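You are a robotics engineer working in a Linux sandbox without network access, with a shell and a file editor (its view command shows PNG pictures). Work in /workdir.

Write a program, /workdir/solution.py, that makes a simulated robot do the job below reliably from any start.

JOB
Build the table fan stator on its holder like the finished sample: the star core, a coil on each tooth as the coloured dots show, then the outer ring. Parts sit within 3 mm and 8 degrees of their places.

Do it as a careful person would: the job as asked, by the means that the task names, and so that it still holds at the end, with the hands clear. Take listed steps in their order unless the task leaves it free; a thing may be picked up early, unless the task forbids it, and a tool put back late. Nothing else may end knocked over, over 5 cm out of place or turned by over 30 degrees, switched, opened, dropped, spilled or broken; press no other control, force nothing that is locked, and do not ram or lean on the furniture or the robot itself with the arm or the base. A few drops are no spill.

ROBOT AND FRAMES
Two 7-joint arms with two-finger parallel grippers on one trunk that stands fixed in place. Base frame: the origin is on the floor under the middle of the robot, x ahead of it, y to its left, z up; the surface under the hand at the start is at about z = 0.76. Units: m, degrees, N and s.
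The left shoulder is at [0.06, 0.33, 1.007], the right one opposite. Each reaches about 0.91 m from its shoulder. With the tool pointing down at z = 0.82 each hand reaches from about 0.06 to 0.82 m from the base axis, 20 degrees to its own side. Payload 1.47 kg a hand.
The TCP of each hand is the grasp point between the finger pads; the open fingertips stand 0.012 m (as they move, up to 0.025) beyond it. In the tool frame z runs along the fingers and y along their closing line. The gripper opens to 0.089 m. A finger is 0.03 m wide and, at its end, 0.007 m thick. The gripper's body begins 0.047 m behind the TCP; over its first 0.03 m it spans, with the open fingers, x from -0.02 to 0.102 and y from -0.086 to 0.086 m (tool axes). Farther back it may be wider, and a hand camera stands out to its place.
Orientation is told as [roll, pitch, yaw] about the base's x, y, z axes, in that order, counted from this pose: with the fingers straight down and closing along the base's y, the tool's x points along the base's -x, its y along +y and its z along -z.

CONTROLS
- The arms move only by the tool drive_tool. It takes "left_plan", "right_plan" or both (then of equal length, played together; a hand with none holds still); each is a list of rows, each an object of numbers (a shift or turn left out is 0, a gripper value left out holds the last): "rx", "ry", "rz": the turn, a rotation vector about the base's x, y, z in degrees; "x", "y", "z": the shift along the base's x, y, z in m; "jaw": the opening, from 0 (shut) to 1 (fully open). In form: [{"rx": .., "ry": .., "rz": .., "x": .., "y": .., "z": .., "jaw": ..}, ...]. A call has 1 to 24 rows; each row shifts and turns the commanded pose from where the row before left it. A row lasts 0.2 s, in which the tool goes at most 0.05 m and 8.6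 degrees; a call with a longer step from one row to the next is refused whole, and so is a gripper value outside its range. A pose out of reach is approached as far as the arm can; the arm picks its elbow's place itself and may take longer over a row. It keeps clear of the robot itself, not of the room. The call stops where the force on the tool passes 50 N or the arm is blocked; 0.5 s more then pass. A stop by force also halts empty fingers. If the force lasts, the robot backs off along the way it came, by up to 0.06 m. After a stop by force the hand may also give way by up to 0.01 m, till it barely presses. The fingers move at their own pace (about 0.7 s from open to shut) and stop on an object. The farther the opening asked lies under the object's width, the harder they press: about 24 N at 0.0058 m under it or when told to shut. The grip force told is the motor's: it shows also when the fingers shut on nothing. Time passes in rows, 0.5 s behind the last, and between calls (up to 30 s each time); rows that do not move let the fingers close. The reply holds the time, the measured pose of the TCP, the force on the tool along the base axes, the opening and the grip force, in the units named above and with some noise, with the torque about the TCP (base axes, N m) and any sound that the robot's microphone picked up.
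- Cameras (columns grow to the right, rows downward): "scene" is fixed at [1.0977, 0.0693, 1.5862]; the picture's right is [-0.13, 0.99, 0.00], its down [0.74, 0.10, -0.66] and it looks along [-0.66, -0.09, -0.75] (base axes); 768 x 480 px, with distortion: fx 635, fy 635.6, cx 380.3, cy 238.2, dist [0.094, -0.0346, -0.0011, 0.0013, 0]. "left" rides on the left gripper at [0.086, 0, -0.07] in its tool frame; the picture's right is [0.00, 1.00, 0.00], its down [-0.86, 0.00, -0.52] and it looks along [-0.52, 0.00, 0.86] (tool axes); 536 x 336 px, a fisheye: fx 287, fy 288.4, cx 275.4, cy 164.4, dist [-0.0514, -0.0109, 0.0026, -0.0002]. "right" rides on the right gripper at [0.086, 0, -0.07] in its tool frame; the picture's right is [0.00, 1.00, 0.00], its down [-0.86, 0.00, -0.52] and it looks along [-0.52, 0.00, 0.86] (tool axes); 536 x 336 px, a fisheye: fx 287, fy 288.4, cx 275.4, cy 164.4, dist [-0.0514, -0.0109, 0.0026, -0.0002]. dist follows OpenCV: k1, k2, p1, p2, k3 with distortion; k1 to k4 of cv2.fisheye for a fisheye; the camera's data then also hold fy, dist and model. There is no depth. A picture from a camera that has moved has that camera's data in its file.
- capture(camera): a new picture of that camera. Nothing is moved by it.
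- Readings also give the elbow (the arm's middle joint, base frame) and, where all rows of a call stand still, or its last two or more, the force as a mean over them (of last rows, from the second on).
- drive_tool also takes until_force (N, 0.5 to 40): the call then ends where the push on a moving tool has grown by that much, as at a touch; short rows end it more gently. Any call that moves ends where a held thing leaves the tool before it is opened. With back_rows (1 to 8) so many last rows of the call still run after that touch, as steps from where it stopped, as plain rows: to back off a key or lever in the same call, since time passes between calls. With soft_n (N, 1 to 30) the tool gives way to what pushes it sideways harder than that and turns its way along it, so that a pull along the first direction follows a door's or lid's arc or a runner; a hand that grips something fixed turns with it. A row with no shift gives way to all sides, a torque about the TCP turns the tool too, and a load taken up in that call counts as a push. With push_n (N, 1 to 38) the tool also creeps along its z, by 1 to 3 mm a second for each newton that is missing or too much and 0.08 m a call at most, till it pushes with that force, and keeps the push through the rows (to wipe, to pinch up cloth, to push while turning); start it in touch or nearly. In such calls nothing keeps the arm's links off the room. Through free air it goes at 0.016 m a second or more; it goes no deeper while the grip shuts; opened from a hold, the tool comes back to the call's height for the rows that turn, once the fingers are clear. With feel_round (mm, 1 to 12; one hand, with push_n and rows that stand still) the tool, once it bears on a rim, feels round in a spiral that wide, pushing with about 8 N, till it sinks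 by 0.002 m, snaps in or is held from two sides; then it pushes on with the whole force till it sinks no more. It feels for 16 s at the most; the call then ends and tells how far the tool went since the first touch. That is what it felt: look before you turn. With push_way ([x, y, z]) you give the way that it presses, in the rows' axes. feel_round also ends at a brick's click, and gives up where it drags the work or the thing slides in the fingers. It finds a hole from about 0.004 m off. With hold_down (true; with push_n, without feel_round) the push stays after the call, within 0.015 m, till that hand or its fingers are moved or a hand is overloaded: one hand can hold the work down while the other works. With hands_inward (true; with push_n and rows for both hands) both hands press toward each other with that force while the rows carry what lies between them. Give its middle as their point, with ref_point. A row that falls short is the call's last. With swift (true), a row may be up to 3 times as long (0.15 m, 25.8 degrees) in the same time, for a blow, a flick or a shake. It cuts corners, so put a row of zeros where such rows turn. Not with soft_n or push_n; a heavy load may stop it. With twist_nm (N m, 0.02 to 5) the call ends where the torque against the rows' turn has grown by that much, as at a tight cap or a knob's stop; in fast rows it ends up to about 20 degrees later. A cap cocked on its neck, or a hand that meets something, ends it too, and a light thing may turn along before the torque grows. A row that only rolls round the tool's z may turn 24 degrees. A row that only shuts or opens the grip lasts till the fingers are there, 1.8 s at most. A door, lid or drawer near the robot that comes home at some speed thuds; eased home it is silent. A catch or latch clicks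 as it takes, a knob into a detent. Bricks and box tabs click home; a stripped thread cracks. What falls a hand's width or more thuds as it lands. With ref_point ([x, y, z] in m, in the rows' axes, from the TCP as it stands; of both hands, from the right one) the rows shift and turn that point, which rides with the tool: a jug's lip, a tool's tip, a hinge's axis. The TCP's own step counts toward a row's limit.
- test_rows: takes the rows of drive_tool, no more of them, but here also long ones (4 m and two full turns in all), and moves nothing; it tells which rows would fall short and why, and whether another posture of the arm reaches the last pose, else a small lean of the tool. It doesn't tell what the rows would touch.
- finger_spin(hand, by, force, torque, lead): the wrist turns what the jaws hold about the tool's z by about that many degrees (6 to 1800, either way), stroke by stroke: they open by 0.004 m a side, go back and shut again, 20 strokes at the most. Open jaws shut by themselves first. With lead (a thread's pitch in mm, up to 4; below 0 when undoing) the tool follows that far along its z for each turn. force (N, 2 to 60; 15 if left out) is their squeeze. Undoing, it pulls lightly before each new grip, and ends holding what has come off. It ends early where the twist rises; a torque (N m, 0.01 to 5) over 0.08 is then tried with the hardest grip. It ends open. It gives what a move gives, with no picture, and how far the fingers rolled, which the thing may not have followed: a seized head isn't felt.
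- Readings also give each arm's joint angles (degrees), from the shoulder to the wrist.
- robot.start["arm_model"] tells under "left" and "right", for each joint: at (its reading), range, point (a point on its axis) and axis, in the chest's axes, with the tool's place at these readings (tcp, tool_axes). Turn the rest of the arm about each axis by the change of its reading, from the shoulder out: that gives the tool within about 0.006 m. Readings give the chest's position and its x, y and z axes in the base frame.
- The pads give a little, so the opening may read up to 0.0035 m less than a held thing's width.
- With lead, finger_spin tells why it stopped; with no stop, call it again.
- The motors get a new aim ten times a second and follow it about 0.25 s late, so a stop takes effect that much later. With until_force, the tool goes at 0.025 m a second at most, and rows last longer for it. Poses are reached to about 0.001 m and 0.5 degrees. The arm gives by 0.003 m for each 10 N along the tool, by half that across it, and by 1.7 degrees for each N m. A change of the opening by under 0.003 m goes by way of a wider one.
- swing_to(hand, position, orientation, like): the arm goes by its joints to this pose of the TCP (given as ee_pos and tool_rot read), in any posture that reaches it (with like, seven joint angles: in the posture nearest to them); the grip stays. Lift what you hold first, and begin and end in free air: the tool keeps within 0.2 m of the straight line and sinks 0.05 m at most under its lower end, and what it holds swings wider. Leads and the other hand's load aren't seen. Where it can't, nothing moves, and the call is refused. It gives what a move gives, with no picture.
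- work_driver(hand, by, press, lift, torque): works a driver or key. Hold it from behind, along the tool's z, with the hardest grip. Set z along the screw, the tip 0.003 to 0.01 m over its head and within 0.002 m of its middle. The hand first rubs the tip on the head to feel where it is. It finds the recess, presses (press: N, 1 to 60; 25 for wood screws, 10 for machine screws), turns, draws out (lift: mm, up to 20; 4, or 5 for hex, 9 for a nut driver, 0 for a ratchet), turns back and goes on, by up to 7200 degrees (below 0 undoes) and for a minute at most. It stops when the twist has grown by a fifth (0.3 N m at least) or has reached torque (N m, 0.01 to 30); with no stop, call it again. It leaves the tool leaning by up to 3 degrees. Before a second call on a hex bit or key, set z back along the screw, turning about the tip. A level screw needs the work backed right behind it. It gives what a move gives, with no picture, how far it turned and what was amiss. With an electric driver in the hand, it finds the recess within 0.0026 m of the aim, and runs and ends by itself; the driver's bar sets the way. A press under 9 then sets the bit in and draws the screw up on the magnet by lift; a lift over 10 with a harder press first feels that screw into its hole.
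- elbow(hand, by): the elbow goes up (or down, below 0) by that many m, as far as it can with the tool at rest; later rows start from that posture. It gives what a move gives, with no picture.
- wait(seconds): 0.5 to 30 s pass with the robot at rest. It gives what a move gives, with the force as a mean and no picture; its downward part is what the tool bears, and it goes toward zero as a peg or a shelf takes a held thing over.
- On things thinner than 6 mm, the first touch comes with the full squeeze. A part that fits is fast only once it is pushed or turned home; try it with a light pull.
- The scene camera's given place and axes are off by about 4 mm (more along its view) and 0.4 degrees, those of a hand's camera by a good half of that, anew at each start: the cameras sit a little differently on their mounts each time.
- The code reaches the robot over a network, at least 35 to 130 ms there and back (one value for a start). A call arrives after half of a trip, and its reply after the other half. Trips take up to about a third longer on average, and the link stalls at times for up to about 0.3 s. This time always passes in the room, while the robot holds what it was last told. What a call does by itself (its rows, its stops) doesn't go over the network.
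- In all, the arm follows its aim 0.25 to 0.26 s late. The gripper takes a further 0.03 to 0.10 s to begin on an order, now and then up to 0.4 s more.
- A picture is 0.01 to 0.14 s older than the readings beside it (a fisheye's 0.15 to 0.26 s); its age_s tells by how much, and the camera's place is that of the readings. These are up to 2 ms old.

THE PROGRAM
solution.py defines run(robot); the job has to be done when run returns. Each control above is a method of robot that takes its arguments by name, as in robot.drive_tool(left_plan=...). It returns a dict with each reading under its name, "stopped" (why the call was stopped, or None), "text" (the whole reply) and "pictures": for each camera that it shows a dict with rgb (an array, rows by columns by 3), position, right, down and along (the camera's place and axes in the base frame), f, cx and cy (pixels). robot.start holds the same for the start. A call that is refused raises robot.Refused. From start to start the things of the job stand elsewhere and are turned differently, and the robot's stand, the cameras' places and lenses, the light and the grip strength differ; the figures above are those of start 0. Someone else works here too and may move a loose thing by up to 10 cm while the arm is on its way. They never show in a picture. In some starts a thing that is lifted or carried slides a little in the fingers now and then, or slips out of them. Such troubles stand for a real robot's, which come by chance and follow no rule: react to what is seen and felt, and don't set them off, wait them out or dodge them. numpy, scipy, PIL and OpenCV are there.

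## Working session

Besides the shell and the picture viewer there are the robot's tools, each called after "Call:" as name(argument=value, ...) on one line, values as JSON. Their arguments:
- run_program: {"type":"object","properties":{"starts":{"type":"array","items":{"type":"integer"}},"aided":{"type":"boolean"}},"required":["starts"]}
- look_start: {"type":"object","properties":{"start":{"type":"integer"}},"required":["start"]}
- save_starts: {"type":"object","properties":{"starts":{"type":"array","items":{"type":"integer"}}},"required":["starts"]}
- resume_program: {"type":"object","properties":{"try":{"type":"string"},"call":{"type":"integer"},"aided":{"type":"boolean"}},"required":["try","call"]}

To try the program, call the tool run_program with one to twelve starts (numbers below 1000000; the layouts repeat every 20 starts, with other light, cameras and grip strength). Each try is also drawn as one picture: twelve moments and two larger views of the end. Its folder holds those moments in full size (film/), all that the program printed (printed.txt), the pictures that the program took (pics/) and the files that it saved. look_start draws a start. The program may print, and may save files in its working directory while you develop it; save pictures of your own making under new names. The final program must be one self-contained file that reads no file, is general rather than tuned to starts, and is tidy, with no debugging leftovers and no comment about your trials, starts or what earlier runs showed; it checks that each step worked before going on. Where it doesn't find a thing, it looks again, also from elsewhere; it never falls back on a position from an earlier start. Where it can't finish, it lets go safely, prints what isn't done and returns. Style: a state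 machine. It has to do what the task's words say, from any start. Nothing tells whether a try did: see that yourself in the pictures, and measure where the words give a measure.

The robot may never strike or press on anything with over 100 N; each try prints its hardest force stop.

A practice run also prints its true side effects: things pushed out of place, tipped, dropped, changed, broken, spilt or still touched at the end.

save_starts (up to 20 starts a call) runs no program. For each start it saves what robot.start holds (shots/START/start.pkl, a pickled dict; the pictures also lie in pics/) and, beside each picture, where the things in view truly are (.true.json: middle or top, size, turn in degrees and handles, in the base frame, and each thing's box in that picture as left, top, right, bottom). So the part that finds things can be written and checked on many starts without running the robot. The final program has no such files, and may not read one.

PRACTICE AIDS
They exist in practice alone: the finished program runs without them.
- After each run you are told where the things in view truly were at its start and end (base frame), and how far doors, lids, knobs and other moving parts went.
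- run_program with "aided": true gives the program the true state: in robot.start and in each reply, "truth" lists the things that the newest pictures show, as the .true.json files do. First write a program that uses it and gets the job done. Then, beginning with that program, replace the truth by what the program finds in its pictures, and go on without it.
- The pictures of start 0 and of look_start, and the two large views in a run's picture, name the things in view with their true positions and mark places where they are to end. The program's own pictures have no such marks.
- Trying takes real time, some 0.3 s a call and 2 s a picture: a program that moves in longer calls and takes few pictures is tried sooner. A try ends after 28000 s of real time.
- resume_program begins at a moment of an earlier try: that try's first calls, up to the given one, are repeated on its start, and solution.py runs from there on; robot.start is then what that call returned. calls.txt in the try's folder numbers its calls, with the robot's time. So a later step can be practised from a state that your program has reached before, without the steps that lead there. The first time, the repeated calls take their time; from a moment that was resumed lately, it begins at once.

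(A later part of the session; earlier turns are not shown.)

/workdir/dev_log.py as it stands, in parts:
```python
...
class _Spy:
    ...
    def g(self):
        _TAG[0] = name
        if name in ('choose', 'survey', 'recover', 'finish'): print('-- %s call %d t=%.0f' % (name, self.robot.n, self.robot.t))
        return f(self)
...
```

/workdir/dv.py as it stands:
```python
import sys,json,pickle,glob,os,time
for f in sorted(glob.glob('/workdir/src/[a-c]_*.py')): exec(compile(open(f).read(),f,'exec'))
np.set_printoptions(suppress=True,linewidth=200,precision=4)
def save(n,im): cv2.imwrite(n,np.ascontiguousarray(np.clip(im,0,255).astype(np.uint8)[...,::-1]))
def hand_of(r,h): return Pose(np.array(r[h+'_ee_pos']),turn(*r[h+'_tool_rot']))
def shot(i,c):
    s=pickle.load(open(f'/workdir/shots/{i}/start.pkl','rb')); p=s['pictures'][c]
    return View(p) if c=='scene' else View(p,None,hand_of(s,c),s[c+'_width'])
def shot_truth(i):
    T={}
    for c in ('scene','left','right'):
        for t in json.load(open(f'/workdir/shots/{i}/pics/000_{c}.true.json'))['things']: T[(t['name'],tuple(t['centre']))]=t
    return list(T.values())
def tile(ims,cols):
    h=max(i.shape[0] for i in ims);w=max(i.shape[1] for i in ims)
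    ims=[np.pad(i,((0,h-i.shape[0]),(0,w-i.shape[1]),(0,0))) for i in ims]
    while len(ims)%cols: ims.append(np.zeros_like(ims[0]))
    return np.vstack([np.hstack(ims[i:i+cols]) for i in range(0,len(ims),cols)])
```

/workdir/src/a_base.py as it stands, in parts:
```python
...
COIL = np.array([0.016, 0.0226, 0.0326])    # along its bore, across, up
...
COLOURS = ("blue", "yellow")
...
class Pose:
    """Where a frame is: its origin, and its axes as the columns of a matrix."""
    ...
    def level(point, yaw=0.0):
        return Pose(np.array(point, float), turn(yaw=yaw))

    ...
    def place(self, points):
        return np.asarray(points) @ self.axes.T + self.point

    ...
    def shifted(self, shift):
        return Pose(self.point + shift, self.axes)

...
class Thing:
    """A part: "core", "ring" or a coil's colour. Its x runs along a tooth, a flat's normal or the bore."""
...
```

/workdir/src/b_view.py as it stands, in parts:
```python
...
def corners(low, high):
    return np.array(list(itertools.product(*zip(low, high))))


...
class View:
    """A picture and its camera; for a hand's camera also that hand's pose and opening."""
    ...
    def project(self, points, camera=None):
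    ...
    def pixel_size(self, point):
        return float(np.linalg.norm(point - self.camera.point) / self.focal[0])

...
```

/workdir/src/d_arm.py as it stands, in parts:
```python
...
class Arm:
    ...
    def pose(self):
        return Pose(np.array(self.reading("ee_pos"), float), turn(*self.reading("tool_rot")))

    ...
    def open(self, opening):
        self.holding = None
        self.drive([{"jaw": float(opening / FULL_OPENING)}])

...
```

Call:
run_program(starts=[1,2,3,4,5,14], aided=true)

```text
start 1: the program ran to its end; ended at 371 s after 268 calls; force stops 0; side effects: none; picture: runs/012_start1/film.png
truly, at the start (base frame, m): star core middle [0.586, 0.181, 0.77], turned -102.0 degrees; blue coil middle [0.461, -0.121, 0.776], turned 60.0 degrees; blue coil middle [0.459, 0.123, 0.776], turned -73.0 degrees; blue coil middle [0.484, 0.04, 0.776], turned -8.0 degrees; blue coil middle [0.474, -0.015, 0.776], turned 95.0 degrees; yellow coil middle [0.592, -0.289, 0.776], turned -114.0 degrees; yellow coil middle [0.516, -0.309, 0.776], turned 118.0 degrees; yellow coil middle [0.501, -0.057, 0.776], turned 146.0 degrees; yellow coil middle [0.667, -0.09, 0.776], turned 166.0 degrees; outer ring middle [0.62, -0.185, 0.77], turned -81.0 degrees; finished sample stator middle [0.624, 0.325, 0.79], turned -90.0 degrees
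truly, at the end (base frame, m): star core middle [0.59, 0.001, 0.786], turned -135.0 degrees; blue coil middle [0.59, -0.043, 0.786], turned 90.0 degrees; blue coil middle [0.59, 0.044, 0.786], turned -90.0 degrees; blue coil middle [0.547, 0.0, 0.786], turned 0.0 degrees; blue coil middle [0.633, 0.001, 0.786], turned 0.0 degrees; yellow coil middle [0.56, -0.03, 0.786], turned -135.0 degrees; yellow coil middle [0.62, -0.029, 0.786], turned 135.0 degrees; yellow coil middle [0.62, 0.031, 0.786], turned 46.0 degrees; yellow coil middle [0.559, 0.031, 0.786], turned 135.0 degrees; outer ring middle [0.59, 0.001, 0.786], turned -45.0 degrees; finished sample stator middle [0.624, 0.325, 0.79], turned -90.0 degrees
831802]
-- choose call 39 t=74
move left core [0.586 0.181 0.77 ] -237 None 0.54
   held shift [ 0.3    -0.4998  0.2003] [ 0.0002 -0.2    -0.1   ] 0.0343
   core foot 0.7828192322388698 None
-- choose call 59 t=99
move left blue coil [0.484 0.04  0.776] -188 4 0.2
   held shift [-0.2272 -0.0218  0.6795] [ 0.2    -0.0002  0.1   ] 0.0229
   landed True
   pushed [-0.3384  0.8218  0.2665] stopped in row 13 (left hand): the force on the tool changed by as much as was asked; the commanded pose now lies on the row's line, as far along as the tool got [-1.0, 0.3, -0.6]
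-- choose call 79 t=124
move left blue coil [0.459 0.123 0.776] -253 2 0.49
   held shift [-0.2924 -0.1609 -0.1194] [ 0.2003 -0.1997 -0.2003] 0.0227
   landed True
   pushed [-0.3617  0.4224  0.2237] None [-1.5, 3.6, 1.4]
-- choose call 102 t=152
move right blue coil [ 0.461 -0.121  0.776] -120 6 0.82
   held shift [0.4211 0.2487 0.3171] [0.0003 0.1    0.3   ] 0.0228
   landed True
   pushed [-0.7206  0.93   -0.1534] None [-2.6, -4.2, 0.9]
-- choose call 124 t=184
move right yellow coil [ 0.667 -0.09   0.776] -194 3 0.73
   held shift [0.2562 0.3536 0.3792] [-0.   0.2  0. ] 0.023
   landed True
   pushed [-0.5035  0.1138  0.3783] None [-2.8, 1.6, 0.5]
-- choose call 146 t=212
move right yellow coil [ 0.516 -0.309  0.776] -62 7 0.97
   held shift [ 0.1278  0.021  -0.3441] [-0.1998  0.2002  0.0997] 0.023
   landed True
   pushed [-0.7781 -0.3989  0.3994] None [2.8, -1.8, -1.9]
-- choose call 168 t=241
move left blue coil [ 0.474 -0.015  0.776] -265 0 2.13
   held shift [0.0722 0.171  0.4614] [-0.0998 -0.2001 -0.0998] 0.0226
   landed True
   pushed [-0.51    0.3081  0.6395] None [5.5, -1.8, -2.1]
-- choose call 195 t=277
move left yellow coil [ 0.501 -0.057  0.776] -214 1 0.95
   held shift [-0.0922 -0.3325  0.6567] [-0.2001 -0.0998  0.1002] 0.0226
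   landed True
   pushed [-0.2065 -0.1729  0.4623] None [1.1, 1.7, -2.5]
-- choose call 216 t=306
move right yellow coil [ 0.592 -0.289  0.776] -114 5 9.19
   held shift [ 0.3326  0.2298 -0.4196] [ 0.   0.  -0.1] 0.0228
   landed True
   pushed [-0.9619  0.2064  0.0833] None [-3.6, -3.3, 2.3]
-- choose call 241 t=339
move right ring [ 0.62  -0.185  0.77 ] -261 None 0.52
   held shift [-0.022  -0.4024 -1.801 ] [ 0.0997 -0.1003  0.3999] 0.008
   ring foot 0.7958000000000001 None
   ring (array([-0.0001,  0.0006, -0.0002]), 0.0)
-- choose call 266 t=366
-- finish call 266 t=366
core True coils 8 ring True
real 689 s, cpu 8 s, robot 371 s, 268 calls, 52 looks

start 2: the program ran to its end; ended at 417 s after 302 calls; force stops 0; side effects: none; picture: runs/012_start2/film.png
truly, at the start (base frame, m): star core middle [0.571, 0.23, 0.77], turned -109.0 degrees; blue coil middle [0.485, 0.002, 0.776], turned 176.0 degrees; blue coil middle [0.476, 0.192, 0.776], turned 119.0 degrees; blue coil middle [0.502, 0.389, 0.776], turned 84.0 degrees; blue coil middle [0.488, 0.084, 0.776], turned -178.0 degrees; yellow coil middle [0.541, -0.045, 0.776], turned -126.0 degrees; yellow coil middle [0.511, -0.308, 0.776], turned -22.0 degrees; yellow coil middle [0.638, -0.309, 0.776], turned 170.0 degrees; yellow coil middle [0.684, -0.029, 0.776], turned 133.0 degrees; outer ring middle [0.583, -0.166, 0.77], turned -145.0 degrees; oil can middle [0.755, -0.24, 0.853], turned 110.0 degrees; finished sample stator middle [0.624, 0.375, 0.79], turned -90.0 degrees
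truly, at the end (base frame, m): star core middle [0.59, 0.051, 0.786], turned -135.0 degrees; blue coil middle [0.591, 0.007, 0.786], turned -89.0 degrees; blue coil middle [0.59, 0.094, 0.786], turned 90.0 degrees; blue coil middle [0.633, 0.051, 0.786], turned 0.0 degrees; blue coil middle [0.547, 0.05, 0.786], turned -180.0 degrees; yellow coil middle [0.621, 0.082, 0.786], turned -134.0 degrees; yellow coil middle [0.56, 0.081, 0.786], turned -44.0 degrees; yellow coil middle [0.561, 0.02, 0.786], turned -134.0 degrees; yellow coil middle [0.621, 0.02, 0.786], turned 136.0 degrees; outer ring middle [0.59, 0.051, 0.786], turned -89.0 degrees; finished sample stator middle [0.624, 0.375, 0.79], turned -90.0 degrees
e
   pushed [-0.1659  0.5075  0.1476] None [-1.1, 4.8, 0.1]
-- choose call 109 t=155
move left yellow coil [ 0.541 -0.045  0.776] 54 1 0.57
   held shift [-0.2054 -0.1319  0.8387] [-0.2     0.0002  0.1   ] 0.0228
   landed True
   pushed [-0.2252 -0.3718  0.4426] None [2.5, 1.4, -1.1]
-- choose call 133 t=182
move left blue coil [0.485 0.002 0.776] -184 6 0.61
   held shift [0.251  0.2248 0.0709] [-0.2024  0.3988 -0.7007] 0.0226
   landed True
   pushed [-0.8377 -0.5809  0.8452] None [0.3, -3.9, -3.5]
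-- choose call 155 t=211
move right yellow coil [ 0.684 -0.029  0.776] -47 7 1.67
   held shift [-0.231   0.1622 -0.3819] [0.0001 0.1    0.1   ] 0.0228
   landed True
   pushed [-0.261   0.4431  0.1473] None [3.2, -3.3, 0.3]
-- choose call 181 t=247
move right yellow coil [ 0.511 -0.308  0.776] -202 3 1.43
   held shift [ 0.4423 -0.0295 -0.4802] [ 0.3    -0.0003  0.1   ] 0.0229
   landed True
   pushed [-0.6809  0.2812  0.1402] None [-3.3, 2.1, -0.4]
-- choose call 203 t=277
move left blue coil [0.502 0.389 0.776] 84 0 3.09
      [206 elbow 284.4s approach] ['left hand out of reach, approached as far as the arm can: row 1']
   held shift [-0.139  -0.3689  0.2176] [ 0.2     0.0003 -0.2   ] 0.0226
   landed True
   pushed [ 0.0386  0.0935 -0.019 ] stopped in row 13 (left hand): the force on the tool changed by as much as was asked; the commanded pose now lies on the row's line, as far along as the tool got [0.9, -0.3, -0.5]
-- choose call 228 t=310
move right yellow coil [ 0.638 -0.309  0.776] -190 5 9.32
   held shift [ 0.1311  0.384  -0.3403] [-0.1994 -0.1012 -0.6998] 0.0226
   landed True
   pushed [-0.1873 -0.4948 -0.1803] stopped in row 13 (right hand): the force on the tool changed by as much as was asked; the commanded pose now lies on the row's line, as far along as the tool got [-0.9, -0.7, 3.1]
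-- choose call 250 t=341
move right ring [ 0.583 -0.166  0.77 ] 80 None 0.62
      [261 drive_tool 357.7s carry] ['stopped in row 8 (right hand): the held thing left the tool; the commanded pose is now the measured one']
carry: the part slipped out of the fingers
-- recover call 261 t=358
-- survey call 265 t=361
-- choose call 274 t=381
move left ring [ 0.589 -0.117  0.77 ] -133 None 0.48
   held shift [ 0.6341  0.4096 -1.3074] [0.3001 0.0997 0.1003] 0.008
   ring foot 0.7948 None
   ring (array([ 0.    ,  0.0006, -0.0002]), 0.0)
-- choose call 300 t=411
-- finish call 300 t=411
core True coils 8 ring True
real 724 s, cpu 9 s, robot 417 s, 302 calls, 57 looks

start 3: the program ran to its end; ended at 369 s after 265 calls; force stops 0; side effects: none; picture: runs/012_start3/film.png
truly, at the start (base frame, m): star core middle [0.692, 0.053, 0.77], turned -103.0 degrees; blue coil middle [0.662, 0.165, 0.776], turned -153.0 degrees; blue coil middle [0.5, 0.088, 0.776], turned -162.0 degrees; blue coil middle [0.557, 0.14, 0.776], turned 162.0 degrees; blue coil middle [0.575, 0.085, 0.776], turned -115.0 degrees; yellow coil middle [0.692, -0.107, 0.776], turned 133.0 degrees; yellow coil middle [0.602, -0.398, 0.776], turned 54.0 degrees; yellow coil middle [0.491, -0.066, 0.776], turned 14.0 degrees; yellow coil middle [0.51, -0.412, 0.776], turned -97.0 degrees; outer ring middle [0.581, -0.244, 0.77], turned -53.0 degrees; finished sample stator middle [0.624, 0.275, 0.79], turned -90.0 degrees
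truly, at the end (base frame, m): star core middle [0.591, -0.05, 0.786], turned -135.0 degrees; blue coil middle [0.548, -0.05, 0.786], turned 180.0 degrees; blue coil middle [0.633, -0.05, 0.786], turned 180.0 degrees; blue coil middle [0.591, -0.006, 0.786], turned 90.0 degrees; blue coil middle [0.59, -0.093, 0.786], turned -90.0 degrees; yellow coil middle [0.621, -0.081, 0.786], turned 135.0 degrees; yellow coil middle [0.56, -0.02, 0.786], turned 135.0 degrees; yellow coil middle [0.621, -0.02, 0.786], turned 45.0 degrees; yellow coil middle [0.56, -0.081, 0.786], turned -135.0 degrees; outer ring middle [0.591, -0.05, 0.786], turned -1.0 degrees; finished sample stator middle [0.624, 0.275, 0.79], turned -90.0 degrees
 -0.0496  0.77  ] 0.07874846672746116 ['blue', 'yellow', 'blue', 'yellow', 'blue', 'yellow', 'blue', 'yellow'] [ 0.0001 -0.      0.    ] [0.009940457812390946, 0.14755647564251717]
-- choose call 39 t=74
move left core [0.692 0.053 0.77 ] -103 None 0.67
   held shift [-0.0285  0.1094 -0.5416] [-0.1001  0.0999 -0.1001] 0.0343
   core foot 0.7827414490560443 None
-- choose call 59 t=101
move left blue coil [0.557 0.14  0.776] -198 2 0.55
   held shift [0.8899 0.3978 0.3637] [ 0.2    -0.1    -0.0002] 0.0228
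   landed True
   pushed [-1.3757 -0.7023  0.3798] None [-0.8, 4.3, 2.0]
-- choose call 80 t=128
move left yellow coil [ 0.491 -0.066  0.776] 14 1 0.91
   held shift [0.0537 0.     0.2626] [-0.  -0.1  0. ] 0.0227
   landed True
   pushed [-0.4274  0.3957  0.1997] None [5.1, -0.2, -0.5]
-- choose call 104 t=156
move right yellow coil [ 0.692 -0.107  0.776] -47 7 0.96
   held shift [-0.1468  0.3295  0.717 ] [ 0.2001 -0.0998 -0.1002] 0.0226
   landed True
   pushed [-0.0582  0.0324  0.9305] None [2.3, -2.4, -1.7]
-- choose call 126 t=189
move right blue coil [0.575 0.085 0.776] -115 6 0.88
   held shift [ 1.091   0.4312 -0.0804] [-0.1     0.0001  0.1   ] 0.0231
   landed True
   pushed [-0.6562  0.6001 -0.0591] None [-2.4, -4.2, 2.1]
-- choose call 148 t=216
move right yellow coil [ 0.51  -0.412  0.776] -97 5 1.17
   held shift [-0.5067 -0.0193 -0.0814] [0.1    0.1    0.0001] 0.0228
   landed True
   pushed [0.1548 0.1725 0.064 ] None [-0.9, -2.4, 1.1]
-- choose call 172 t=244
move right blue coil [0.5   0.088 0.776] 18 0 1.74
   held shift [ 0.2839  0.2687 -0.4028] [-0.3001  0.0997 -0.1003] 0.0229
   landed True
   pushed [ 0.1985 -0.5953  0.6611] None [6.1, 2.7, -2.1]
-- choose call 193 t=271
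move left blue coil [0.662 0.165 0.776] -153 4 1.85
   held shift [0.1093 0.5002 0.4779] [-0.2  0.   0. ] 0.0225
   landed True
   pushed [-0.7396  0.3534 -0.0392] None [-5.2, 1.9, 4.8]
-- choose call 215 t=303
move right yellow coil [ 0.602 -0.398  0.776] 54 3 5.55
   held shift [0.4898 0.3503 0.4988] [ 0.1     0.0001 -0.1   ] 0.0226
   landed True
   pushed [-1.223  -0.1745 -0.1982] None [0.6, 0.9, 0.7]
-- choose call 238 t=337
move right ring [ 0.581 -0.244  0.77 ] -98 None 0.55
   held shift [-0.0406  0.9259 -2.3008] [-0.1997  0.1007  0.3998] 0.0079
   ring foot 0.7956998843923013 None
   ring (array([ 0.0012, -0.0004, -0.0002]), 0.0)
-- choose call 263 t=364
-- finish call 263 t=364
core True coils 8 ring True
real 689 s, cpu 7 s, robot 369 s, 265 calls, 52 looks

start 4: the program ran to its end; ended at 352 s after 267 calls; force stops 0; side effects: none; picture: runs/012_start4/film.png
truly, at the start (base frame, m): star core middle [0.48, 0.209, 0.77], turned 108.0 degrees; blue coil middle [0.352, -0.084, 0.776], turned -57.0 degrees; blue coil middle [0.334, 0.123, 0.776], turned -150.0 degrees; blue coil middle [0.341, -0.042, 0.776], turned -113.0 degrees; blue coil middle [0.361, 0.269, 0.776], turned -111.0 degrees; yellow coil middle [0.304, 0.015, 0.776], turned -100.0 degrees; yellow coil middle [0.34, -0.168, 0.776], turned 141.0 degrees; yellow coil middle [0.491, -0.277, 0.776], turned -128.0 degrees; yellow coil middle [0.324, 0.075, 0.776], turned -115.0 degrees; outer ring middle [0.473, -0.138, 0.77], turned -95.0 degrees; oil can middle [0.605, -0.24, 0.853], turned 110.0 degrees; finished sample stator middle [0.474, 0.375, 0.79], turned -90.0 degrees; rewound fan stator middle [0.75, -0.1, 0.837], turned 160.0 degrees; plastic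 tub middle [0.7, 0.14, 0.803], turned 90.0 degrees; rewound fan bottom cover middle [0.75, -0.1, 0.778], turned 160.0 degrees; parts tray middle [0.65, 0.35, 0.772], turned 90.0 degrees
truly, at the end (base frame, m): star core middle [0.439, 0.051, 0.786], turned 89.0 degrees; blue coil middle [0.439, 0.007, 0.786], turned 89.0 degrees; blue coil middle [0.482, 0.05, 0.786], turned 179.0 degrees; blue coil middle [0.397, 0.051, 0.786], turned -1.0 degrees; blue coil middle [0.44, 0.094, 0.786], turned -91.0 degrees; yellow coil middle [0.41, 0.081, 0.786], turned -46.0 degrees; yellow coil middle [0.409, 0.021, 0.786], turned -136.0 degrees; yellow coil middle [0.469, 0.02, 0.786], turned -46.0 degrees; yellow coil middle [0.471, 0.081, 0.786], turned -135.0 degrees; outer ring middle [0.439, 0.051, 0.786], turned -46.0 degrees; finished sample stator middle [0.474, 0.375, 0.79], turned -90.0 degrees; parts tray middle [0.65, 0.35, 0.772], turned 90.0 degrees; oil can middle [0.605, -0.24, 0.853], turned 110.0 degrees
core foot 0.7814208026764986 None
-- choose call 62 t=100
move left yellow coil [0.304 0.015 0.776] 80 3 0.44
   held shift [-0.6005  0.3795 -0.0789] [ 0.1    -0.0001  0.1   ] 0.0228
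   landed True
   pushed [-0.4036 -0.3169  0.2186] None [-3.3, 4.4, 2.9]
-- choose call 86 t=131
move left blue coil [ 0.341 -0.042  0.776] 67 4 0.54
   held shift [-0.3142 -0.0862  0.0601] [-0.3999 -0.1003 -0.0997] 0.0229
   landed True
   pushed [-0.3896  0.5245 -0.0804] stopped in row 13 (left hand): the force on the tool changed by as much as was asked; the commanded pose now lies on the row's line, as far along as the tool got [-0.8, -0.4, -0.3]
-- choose call 107 t=157
move left yellow coil [0.324 0.075 0.776] 65 1 0.6
   held shift [ 0.3037 -0.1889 -0.0016] [0.2002 0.1998 0.1003] 0.0229
   landed True
   pushed [-0.2946 -0.2966  0.2201] None [2.2, 3.2, 0.6]
-- choose call 128 t=182
move left blue coil [0.361 0.269 0.776] 69 2 0.62
   held shift [-0.4387 -0.1817  0.723 ] [ 0.1993 -0.2007  0.3997] 0.0226
   landed True
   pushed [-0.5127 -0.4719  0.0616] None [-2.3, 6.0, 1.2]
-- choose call 151 t=208
move left blue coil [ 0.352 -0.084  0.776] -237 6 0.69
   held shift [ 0.0208 -0.0859  0.5158] [ 0.1    -0.0002  0.2   ] 0.0227
   landed True
   pushed [ 0.0133 -0.461   0.6257] None [1.8, -6.0, -1.4]
-- choose call 175 t=236
move left yellow coil [ 0.34  -0.168  0.776] -219 5 0.69
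   held shift [ 0.2936 -0.061   0.8808] [-0.2003 -0.0995  0.3002] 0.0228
   landed True
   pushed [-0.5187  0.4543 -0.0567] None [-1.8, -3.0, -1.6]
-- choose call 196 t=264
move left blue coil [0.334 0.123 0.776] 30 0 0.89
   held shift [-0.017   0.1798  0.2761] [-0.1003  0.2999 -0.1003] 0.0224
   landed True
   pushed [-0.0224 -0.2992  1.0861] None [5.8, 1.6, -1.8]
-- choose call 217 t=291
move right yellow coil [ 0.491 -0.277  0.776] -128 7 9.29
   held shift [-0.6464 -0.2517  0.1191] [-0.0003 -0.2     0.2   ] 0.0227
   landed True
   pushed [-0.278   0.1883  0.7   ] None [3.0, -1.8, -1.3]
-- choose call 241 t=322
move right ring [ 0.473 -0.138  0.77 ] -95 None 0.53
   held shift [-0.0386  0.3099 -1.2989] [-0.1998  0.2002  0.0997] 0.0079
   ring foot 0.7962 stopped in row 6 (right hand): the force on the tool changed by as much as was asked; the commanded pose now lies on the row's line, as far along as the tool got
   ring (array([-0.0009,  0.0006, -0.0002]), 0.0)
-- choose call 265 t=346
-- finish call 265 t=346
core True coils 8 ring True
real 684 s, cpu 8 s, robot 352 s, 267 calls, 52 looks

start 5: the program ran to its end; ended at 397 s after 281 calls; force stops 0; side effects: none; picture: runs/012_start5/film.png
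truly, at the start (base frame, m): star core middle [0.639, 0.124, 0.77], turned -73.0 degrees; blue coil middle [0.689, -0.034, 0.776], turned -157.0 degrees; blue coil middle [0.478, -0.164, 0.776], turned -47.0 degrees; blue coil middle [0.54, 0.165, 0.776], turned 168.0 degrees; blue coil middle [0.505, 0.242, 0.776], turned -81.0 degrees; yellow coil middle [0.568, -0.37, 0.776], turned -174.0 degrees; yellow coil middle [0.519, -0.389, 0.776], turned 49.0 degrees; yellow coil middle [0.465, 0.097, 0.776], turned -150.0 degrees; yellow coil middle [0.617, -0.38, 0.776], turned -154.0 degrees; outer ring middle [0.585, -0.223, 0.77], turned -93.0 degrees; finished sample stator middle [0.624, 0.275, 0.79], turned -90.0 degrees; oil can middle [0.755, -0.34, 0.853], turned 110.0 degrees; parts tray middle [0.8, 0.25, 0.772], turned 90.0 degrees; plastic tub middle [0.85, 0.04, 0.803], turned 90.0 degrees
truly, at the end (base frame, m): star core middle [0.59, -0.05, 0.786], turned -90.0 degrees; blue coil middle [0.633, -0.05, 0.786], turned 0.0 degrees; blue coil middle [0.59, -0.092, 0.786], turned -90.0 degrees; blue coil middle [0.546, -0.049, 0.786], turned 180.0 degrees; blue coil middle [0.59, -0.007, 0.786], turned -90.0 degrees; yellow coil middle [0.56, -0.08, 0.786], turned -135.0 degrees; yellow coil middle [0.62, -0.08, 0.786], turned 135.0 degrees; yellow coil middle [0.621, -0.02, 0.786], turned -135.0 degrees; yellow coil middle [0.56, -0.019, 0.786], turned -45.0 degrees; outer ring middle [0.59, -0.049, 0.793], turned -45.0 degrees; finished sample stator middle [0.624, 0.275, 0.79], turned -90.0 degrees
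.0344
   core foot 0.7810996538716233 None
-- choose call 78 t=128
move right blue coil [ 0.478 -0.164  0.776] -47 6 0.47
   held shift [-0.5924  0.1093 -0.2999] [ 0.1     0.0003 -0.3   ] 0.0231
   landed True
   pushed [-0.0771  0.1677 -0.0377] None [-1.2, -5.6, 2.0]
-- choose call 101 t=159
move left blue coil [0.54  0.165 0.776] -192 4 1.04
   held shift [-0.3273 -0.1509  0.0389] [ 0.0983  0.2009 -0.9998] 0.0229
   landed True
   pushed [-0.3243  0.5131  0.2817] None [-4.6, 2.2, 2.1]
-- choose call 123 t=191
move left yellow coil [0.465 0.097 0.776] 30 1 1.02
   held shift [ 0.3395 -0.15   -0.0606] [-0.3999  0.1003  0.0997] 0.0227
   landed True
   pushed [-0.9011  0.0457  0.3   ] None [2.2, 1.3, -1.2]
-- choose call 144 t=217
move right yellow coil [ 0.519 -0.389  0.776] -131 7 1.42
   held shift [-0.0446  0.0936  0.3996] [-0.1    -0.1     0.0001] 0.0228
   landed True
   pushed [0.0584 0.3779 0.2417] None [3.8, -2.6, 0.2]
-- choose call 165 t=246
move right blue coil [ 0.689 -0.034  0.776] -157 0 1.85
   held shift [-0.611   0.2387  0.3803] [-0.0005 -0.2     0.3   ] 0.0228
   landed True
   pushed [-0.2915 -0.3637  0.4031] None [4.0, 0.6, -1.3]
-- choose call 186 t=276
move left blue coil [0.505 0.242 0.776] -261 2 1.85
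   held shift [-0.2897  0.0686  0.6986] [ 0.1001 -0.0999 -0.1001] 0.023
   landed True
   pushed [-0.5934  0.86    0.5442] None [0.0, 4.0, -1.4]
-- choose call 208 t=305
move right yellow coil [ 0.617 -0.38   0.776] 26 3 7.71
   held shift [-0.3064  0.0305  0.0195] [0.  0.  0.2] 0.0228
   landed True
   pushed [-0.3908  0.4252  0.061 ] None [-4.2, 1.9, 4.4]
-- choose call 232 t=342
move right yellow coil [ 0.568 -0.37   0.776] -174 5 8.83
   held shift [-0.4491 -0.6446 -0.1971] [-0.2    -0.0002 -0.1   ] 0.0228
   landed True
   pushed [0.1009 0.1748 0.3994] stopped in row 13 (right hand): the force on the tool changed by as much as was asked; the commanded pose now lies on the row's line, as far along as the tool got [-1.1, 0.6, -0.3]
-- choose call 255 t=369
move right ring [ 0.585 -0.223  0.77 ] -138 None 0.49
   held shift [ 0.5411  0.6035 -1.1   ] [0.  0.  0.2] 0.0082
   ring foot 0.7963993309914468 None
      tilted {'name': 'outer ring', 'centre': [0.59, -0.049, 0.793], 'size': [0.121, 0.121, 0.02], 'yaw': -45.0, 'tilt': 7, 'foot_top_z': [0.775, 0.812]}
   ring (array([0.    , 0.0006, 0.0068]), 0.0)
-- choose call 279 t=392
-- finish call 279 t=392
core True coils 8 ring True
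real 722 s, cpu 8 s, robot 397 s, 281 calls, 57 looks

start 14: the program ran to its end; ended at 283 s after 199 calls; force stops 0; side effects: none; picture: runs/012_start14/film.png
truly, at the start (base frame, m): star core middle [0.687, 0.041, 0.77], turned 112.0 degrees; blue coil middle [0.556, 0.248, 0.776], turned -37.0 degrees; blue coil middle [0.517, 0.151, 0.776], turned 175.0 degrees; blue coil middle [0.512, -0.25, 0.776], turned -62.0 degrees; blue coil middle [0.547, 0.086, 0.776], turned 104.0 degrees; yellow coil middle [0.57, 0.037, 0.776], turned 49.0 degrees; yellow coil middle [0.518, -0.079, 0.776], turned -173.0 degrees; yellow coil middle [0.575, -0.207, 0.776], turned 85.0 degrees; yellow coil middle [0.56, -0.411, 0.776], turned -150.0 degrees; outer ring middle [0.647, -0.308, 0.77], turned -92.0 degrees; finished sample stator middle [0.674, 0.225, 0.79], turned -90.0 degrees
truly, at the end (base frame, m): star core middle [0.641, -0.1, 0.786], turned 90.0 degrees; blue coil middle [0.556, 0.248, 0.776], turned -37.0 degrees; blue coil middle [0.598, -0.1, 0.786], turned -179.0 degrees; blue coil middle [0.64, -0.143, 0.786], turned -90.0 degrees; blue coil middle [0.64, -0.057, 0.786], turned 90.0 degrees; yellow coil middle [0.609, -0.069, 0.786], turned -45.0 degrees; yellow coil middle [0.609, -0.131, 0.786], turned -135.0 degrees; yellow coil middle [0.671, -0.13, 0.786], turned 135.0 degrees; yellow coil middle [0.56, -0.411, 0.776], turned -150.0 degrees; outer ring middle [0.647, -0.308, 0.77], turned -92.0 degrees
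holder [ 0.64   -0.0996  0.77  ] -0.05049016631635084 ['blue', 'yellow', 'blue', 'yellow', 'blue', 'yellow', 'blue', 'yellow'] [0.     0.0001 0.    ] [-0.057585297375183586, -0.04339503525750388]
-- choose call 39 t=75
move left core [0.687 0.041 0.77 ] -113 None 1.32
   held shift [ 0.5971  0.6349 -0.0792] [-0.1995 -0.3003 -0.1995] 0.0345
   core foot 0.7813597672888288 None
-- choose call 60 t=105
move left yellow coil [0.57  0.037 0.776] -131 3 0.6
   held shift [-0.0368  0.0548  0.2186] [ 0.   0.  -0.3] 0.0227
   landed True
   pushed [-0.6908 -0.0407  0.3633] None [-1.7, 1.9, -0.7]
-- choose call 83 t=132
move right yellow coil [ 0.518 -0.079  0.776] -173 5 0.76
   held shift [-0.0314 -0.1984 -0.1571] [-0.001 -0.4    0.3  ] 0.0226
   landed True
   pushed [-0.2174  0.1286  0.3081] None [-5.2, -5.0, 2.4]
-- choose call 105 t=163
move right blue coil [ 0.512 -0.25   0.776] -62 6 0.54
   held shift [0.2054 0.2833 0.317 ] [-0.1999  0.1002  0.0998] 0.0226
   landed True
   pushed [-0.2701  0.5145  0.001 ] None [-0.8, -4.8, 1.9]
-- choose call 127 t=189
move right blue coil [0.547 0.086 0.776] -256 2 0.75
   held shift [-0.4069  0.2693 -0.0998] [ 0.1     0.0001 -0.1   ] 0.0231
   landed True
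   pushed [-0.2278  0.9884 -0.0183] None [1.9, 5.9, -1.6]
-- choose call 149 t=217
move right yellow coil [ 0.575 -0.207  0.776] -95 7 0.77
   held shift [ 0.6805 -0.393   0.519 ] [ 0.0999 -0.1001  0.0999] 0.0228
   landed True
   pushed [-0.612  -1.2794  0.2448] None [2.1, -1.9, 0.5]
-- choose call 173 t=247
move right blue coil [0.517 0.151 0.776] -185 4 1.08
   held shift [0.6973 0.5335 0.5807] [-0.1     0.0001  0.1   ] 0.0228
   landed False
   pushed [-0.7393  0.0153  0.5289] None [-6.0, -1.2, 0.0]
-- choose call 197 t=278
move right blue coil [0.556 0.248 0.776] -37 0 inf
-- finish call 197 t=278
core True coils 6 ring False
real 474 s, cpu 6 s, robot 283 s, 199 calls, 38 looks
```

```bash
cd /workdir && head -12 runs/012_start5/printed.txt | cut -c1-200; cat > lg.py <<'E'
from dv import *
KIND={'star core':'core','outer ring':'ring','blue coil':'blue','yellow coil':'yellow'}
def load(run):
    L=pickle.load(open(f'/workdir/runs/{run}/log.pkl','rb'))
    for l in L: l['run']=run
    return L
def P(p): return p and Pose(*p)
def view(l,mount=None):
    p=dict(l['picture']); p['rgb']=cv2.imdecode(np.frombuffer(l['png'],np.uint8),1)[...,::-1].copy()
    return View(p,P(l['hand'])@(mount or P(l['mount'])),P(l['hand']),l['opening'])
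def things(l): return [Thing(KIND[t['name']],Pose.level(t['centre'],t['yaw'])) for t in l['truth'] or [] if t['name'] in KIND]
def label(im,t):
    im=np.ascontiguousarray(np.clip(im,0,255).astype(np.uint8)); cv2.putText(im,t,(3,12),0,0.42,(255,255,0)); return im
def gam(im,g=0.7): return 255*(np.clip(im,0,255)/255.)**g
if __name__=='__main__':
    L=load(sys.argv[1]); a,b=int(sys.argv[2]),int(sys.argv[3])
    save('v/a.png',tile([label(gam(view(l).rgb),f"{l['call']} {l['tag']} {l['arm']}") for l in L if a<=l['call']<=b],3))
E
python3 - <<'E'
from lg import *
L=load('012_start5')
for l in L[8:20]: print(l['call'],l['tag'],l['t'],l['hand'][0],[(t['centre'],t['yaw']) for t in l['truth'] if 'core' in t['name']])
A=[l for l in L if l['tag']=='seat_ring'][-3:]+[l for l in load('012_start2') if l['call']>=250][1:]
save('v/a.png',tile([label(gam(view(l).rgb),f"{l['run']} {l['call']} {l['tag']} {l['arm']}") for l in A[:12]],3))
for l in A[:3]: print(l['hand'][0],[(t['centre'],t['yaw'],t['tilt']) for t in l['truth'] if 'ring' in t['name'] or 'core' in t['name']])
E
```

```text
holder [ 0.59   -0.0496  0.77  ] 0.05988358166801788 ['blue', 'yellow', 'blue', 'yellow', 'blue', 'yellow', 'blue', 'yellow'] [0.     0.0001 0.    ] [0.06393581384509162, 0.05583134949095836]
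-- choose call 39 t=76
move left core [0.639 0.124 0.77 ] 62 None 0.52
approach: the core is not where it was
-- recover call 45 t=83
-- survey call 49 t=86
-- choose call 57 t=99
move right core [0.609 0.092 0.77 ] -254 None 0.7
   held shift [-0.5433 -0.2223 -0.1796] [0.2    0.2    0.0003] 0.0344
   core foot 0.7810996538716233 None
-- choose call 78 t=128
move right blue coil [ 0.478 -0.164  0.776] -47 6 0.47
34 calibrate 64.5 [ 0.5888 -0.0957  0.8462] [([0.639, 0.124, 0.77], -73.0)]
39 calibrate 76.1 [0.5129 0.1501 1.0418] [([0.639, 0.124, 0.77], -73.0)]
42 approach 80.7 [0.617  0.1573 0.862 ] [([0.639, 0.124, 0.77], -73.0)]
45 approach 82.8 [0.6075 0.1402 0.8229] [([0.609, 0.092, 0.77], -74.0)]
49 recover 85.8 [0.608  0.1402 0.89  ] [([0.609, 0.092, 0.77], -74.0)]
53 survey 90.6 [0.5154 0.1514 1.041 ] [([0.609, 0.092, 0.77], -74.0)]
57 survey 99.0 [ 0.5143 -0.2494  1.0402] [([0.609, 0.092, 0.77], -74.0)]
61 approach 108.6 [0.573  0.1015 0.8627] [([0.609, 0.092, 0.77], -74.0)]
64 approach 110.7 [0.577  0.0815 0.8229] [([0.609, 0.092, 0.77], -74.0)]
70 seat_core 119.7 [ 0.5582 -0.0496  0.8462] [([0.593, -0.05, 0.824], -90.0)]
78 seat_core 127.6 [ 0.5559 -0.0487  0.8697] [([0.59, -0.049, 0.786], -90.0)]
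83 approach 138.4 [ 0.4986 -0.186   0.8744] [([0.59, -0.049, 0.786], -90.0)]
[ 0.5333 -0.0481  0.8389] [([0.59, -0.05, 0.786], -90.0, 0), ([0.59, -0.049, 0.816], -45.0, 1)]
[ 0.5332 -0.0475  0.8282] [([0.59, -0.05, 0.786], -90.0, 0), ([0.59, -0.048, 0.806], -45.0, 1)]
[ 0.5337 -0.0478  0.8883] [([0.59, -0.05, 0.786], -90.0, 0), ([0.59, -0.049, 0.793], -45.0, 7)]
```

View /workdir/v/a.png

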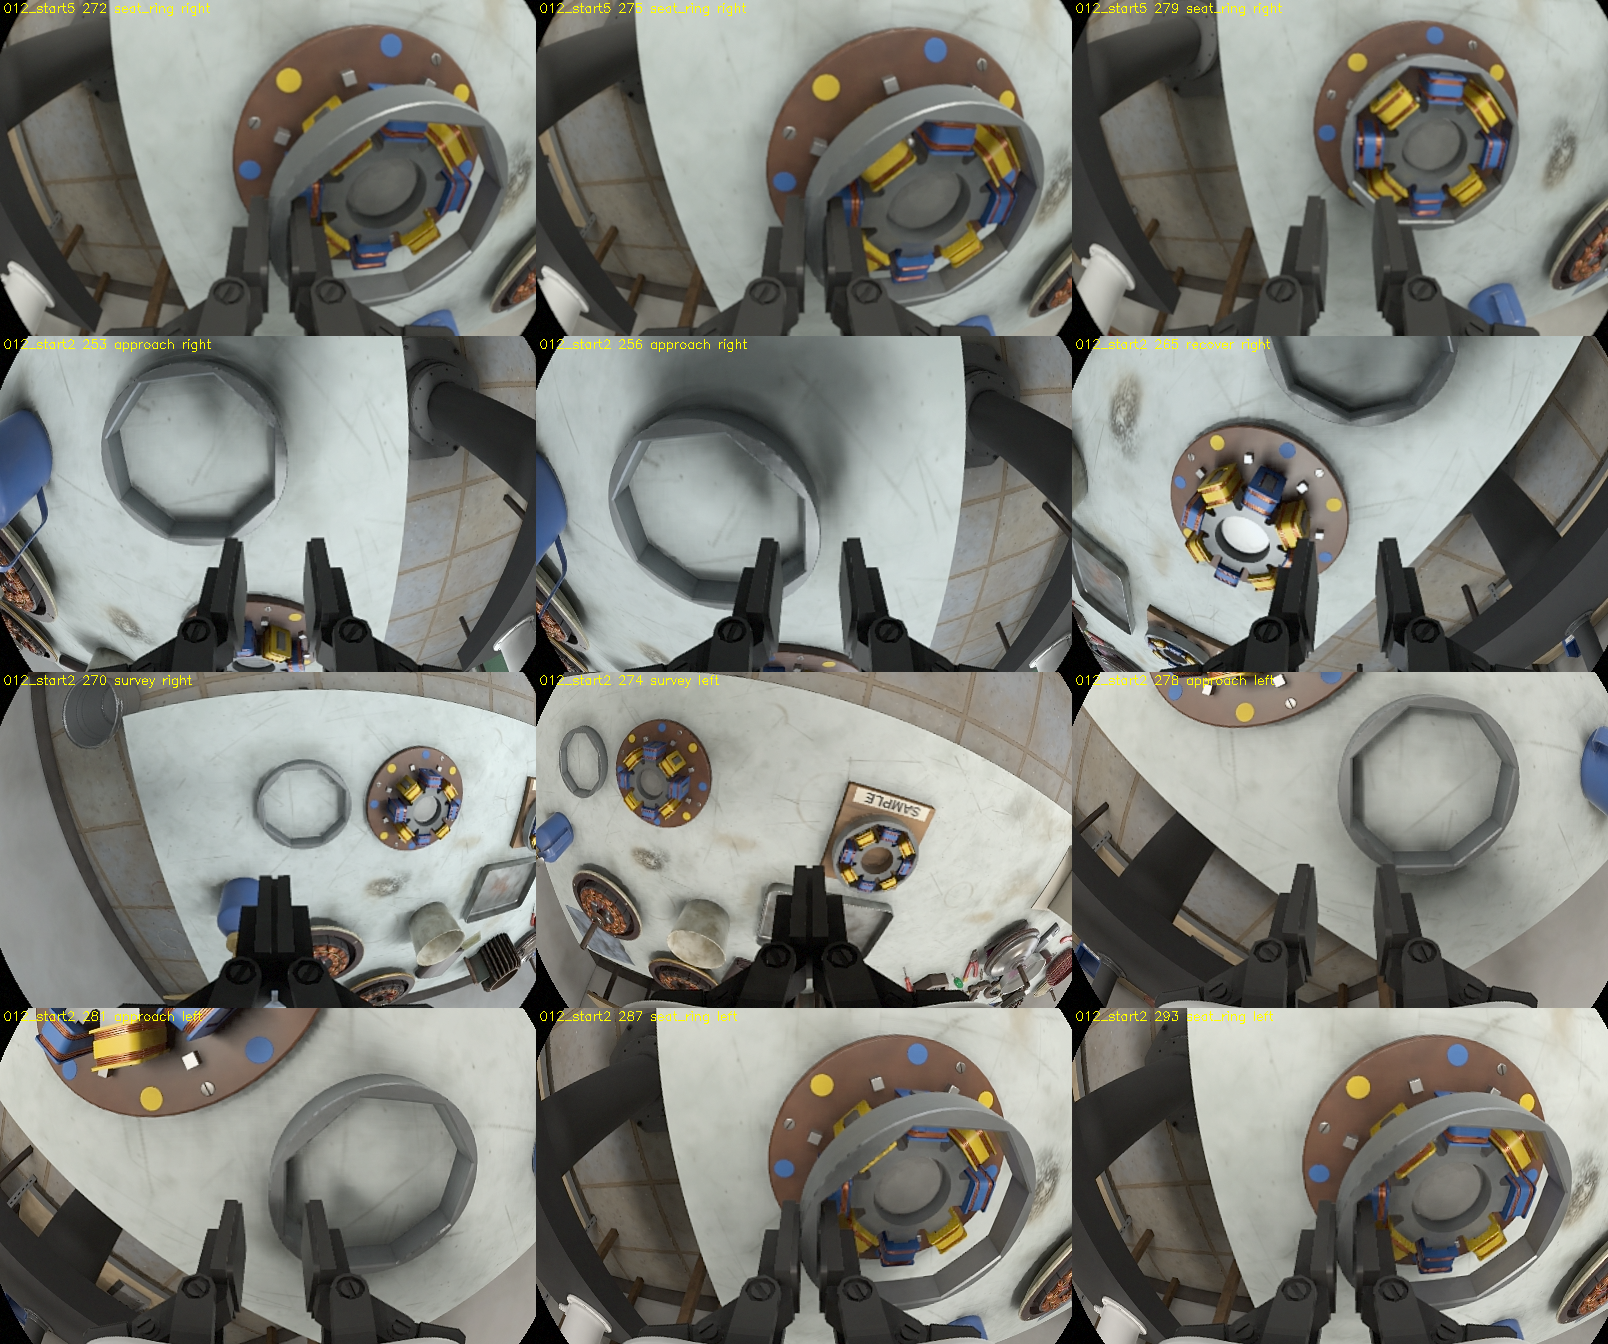

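```bash
cd /workdir && cat > t2.py <<'E'
from lg import *
def crop(v,p,half=0.03,size=240,im=None):
    c=v.project(p); r=half/v.pixel_size(p); s=size/(2*r)
    M=np.array([[s,0,size/2-s*c[0]],[0,s,size/2-s*c[1]]])
    return cv2.warpAffine(v.balanced if im is None else im,M,(size,size),flags=cv2.INTER_CUBIC),(lambda P:(v.project(P)*s+M[:,2]))
def box_draw(im,f,pose,size=COIL,col=(0,255,0)):
    C=corners(-size/2,size/2)
    for i in range(8):
        for b in (1,2,4):
            if not i&b:
                a,c=f(pose.place(C[[i,i|b]])); cv2.line(im,tuple((a*16).astype(int)),tuple((c*16).astype(int)),col,1,cv2.LINE_AA,4)
if __name__=='__main__':
  ims=[]
  for run in ['011_start0','012_start1','012_start2','012_start3','012_start4','012_start14']:
    L=load(run)
    for kind in COLOURS:
        A=[l for l in L if l['move'] and l['move']['kind']==kind][-4:]
        for l in A:
            v=view(l); g=P(l['move']['start']) if l['tag']=='approach' else v.hand@P(l['held']) if l['held'] else P(l['move']['goal']).shifted(-0.021*P(l['move']['goal']).axes[:,0])
            im,f=crop(v,g.point,0.027,230); ims.append(label(gam(im*1.2),f"{run[4:]} {l['call']}"))
  save('v/a.png',tile(ims,8))
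E
python3 t2.py
```

```text
(no output)
```

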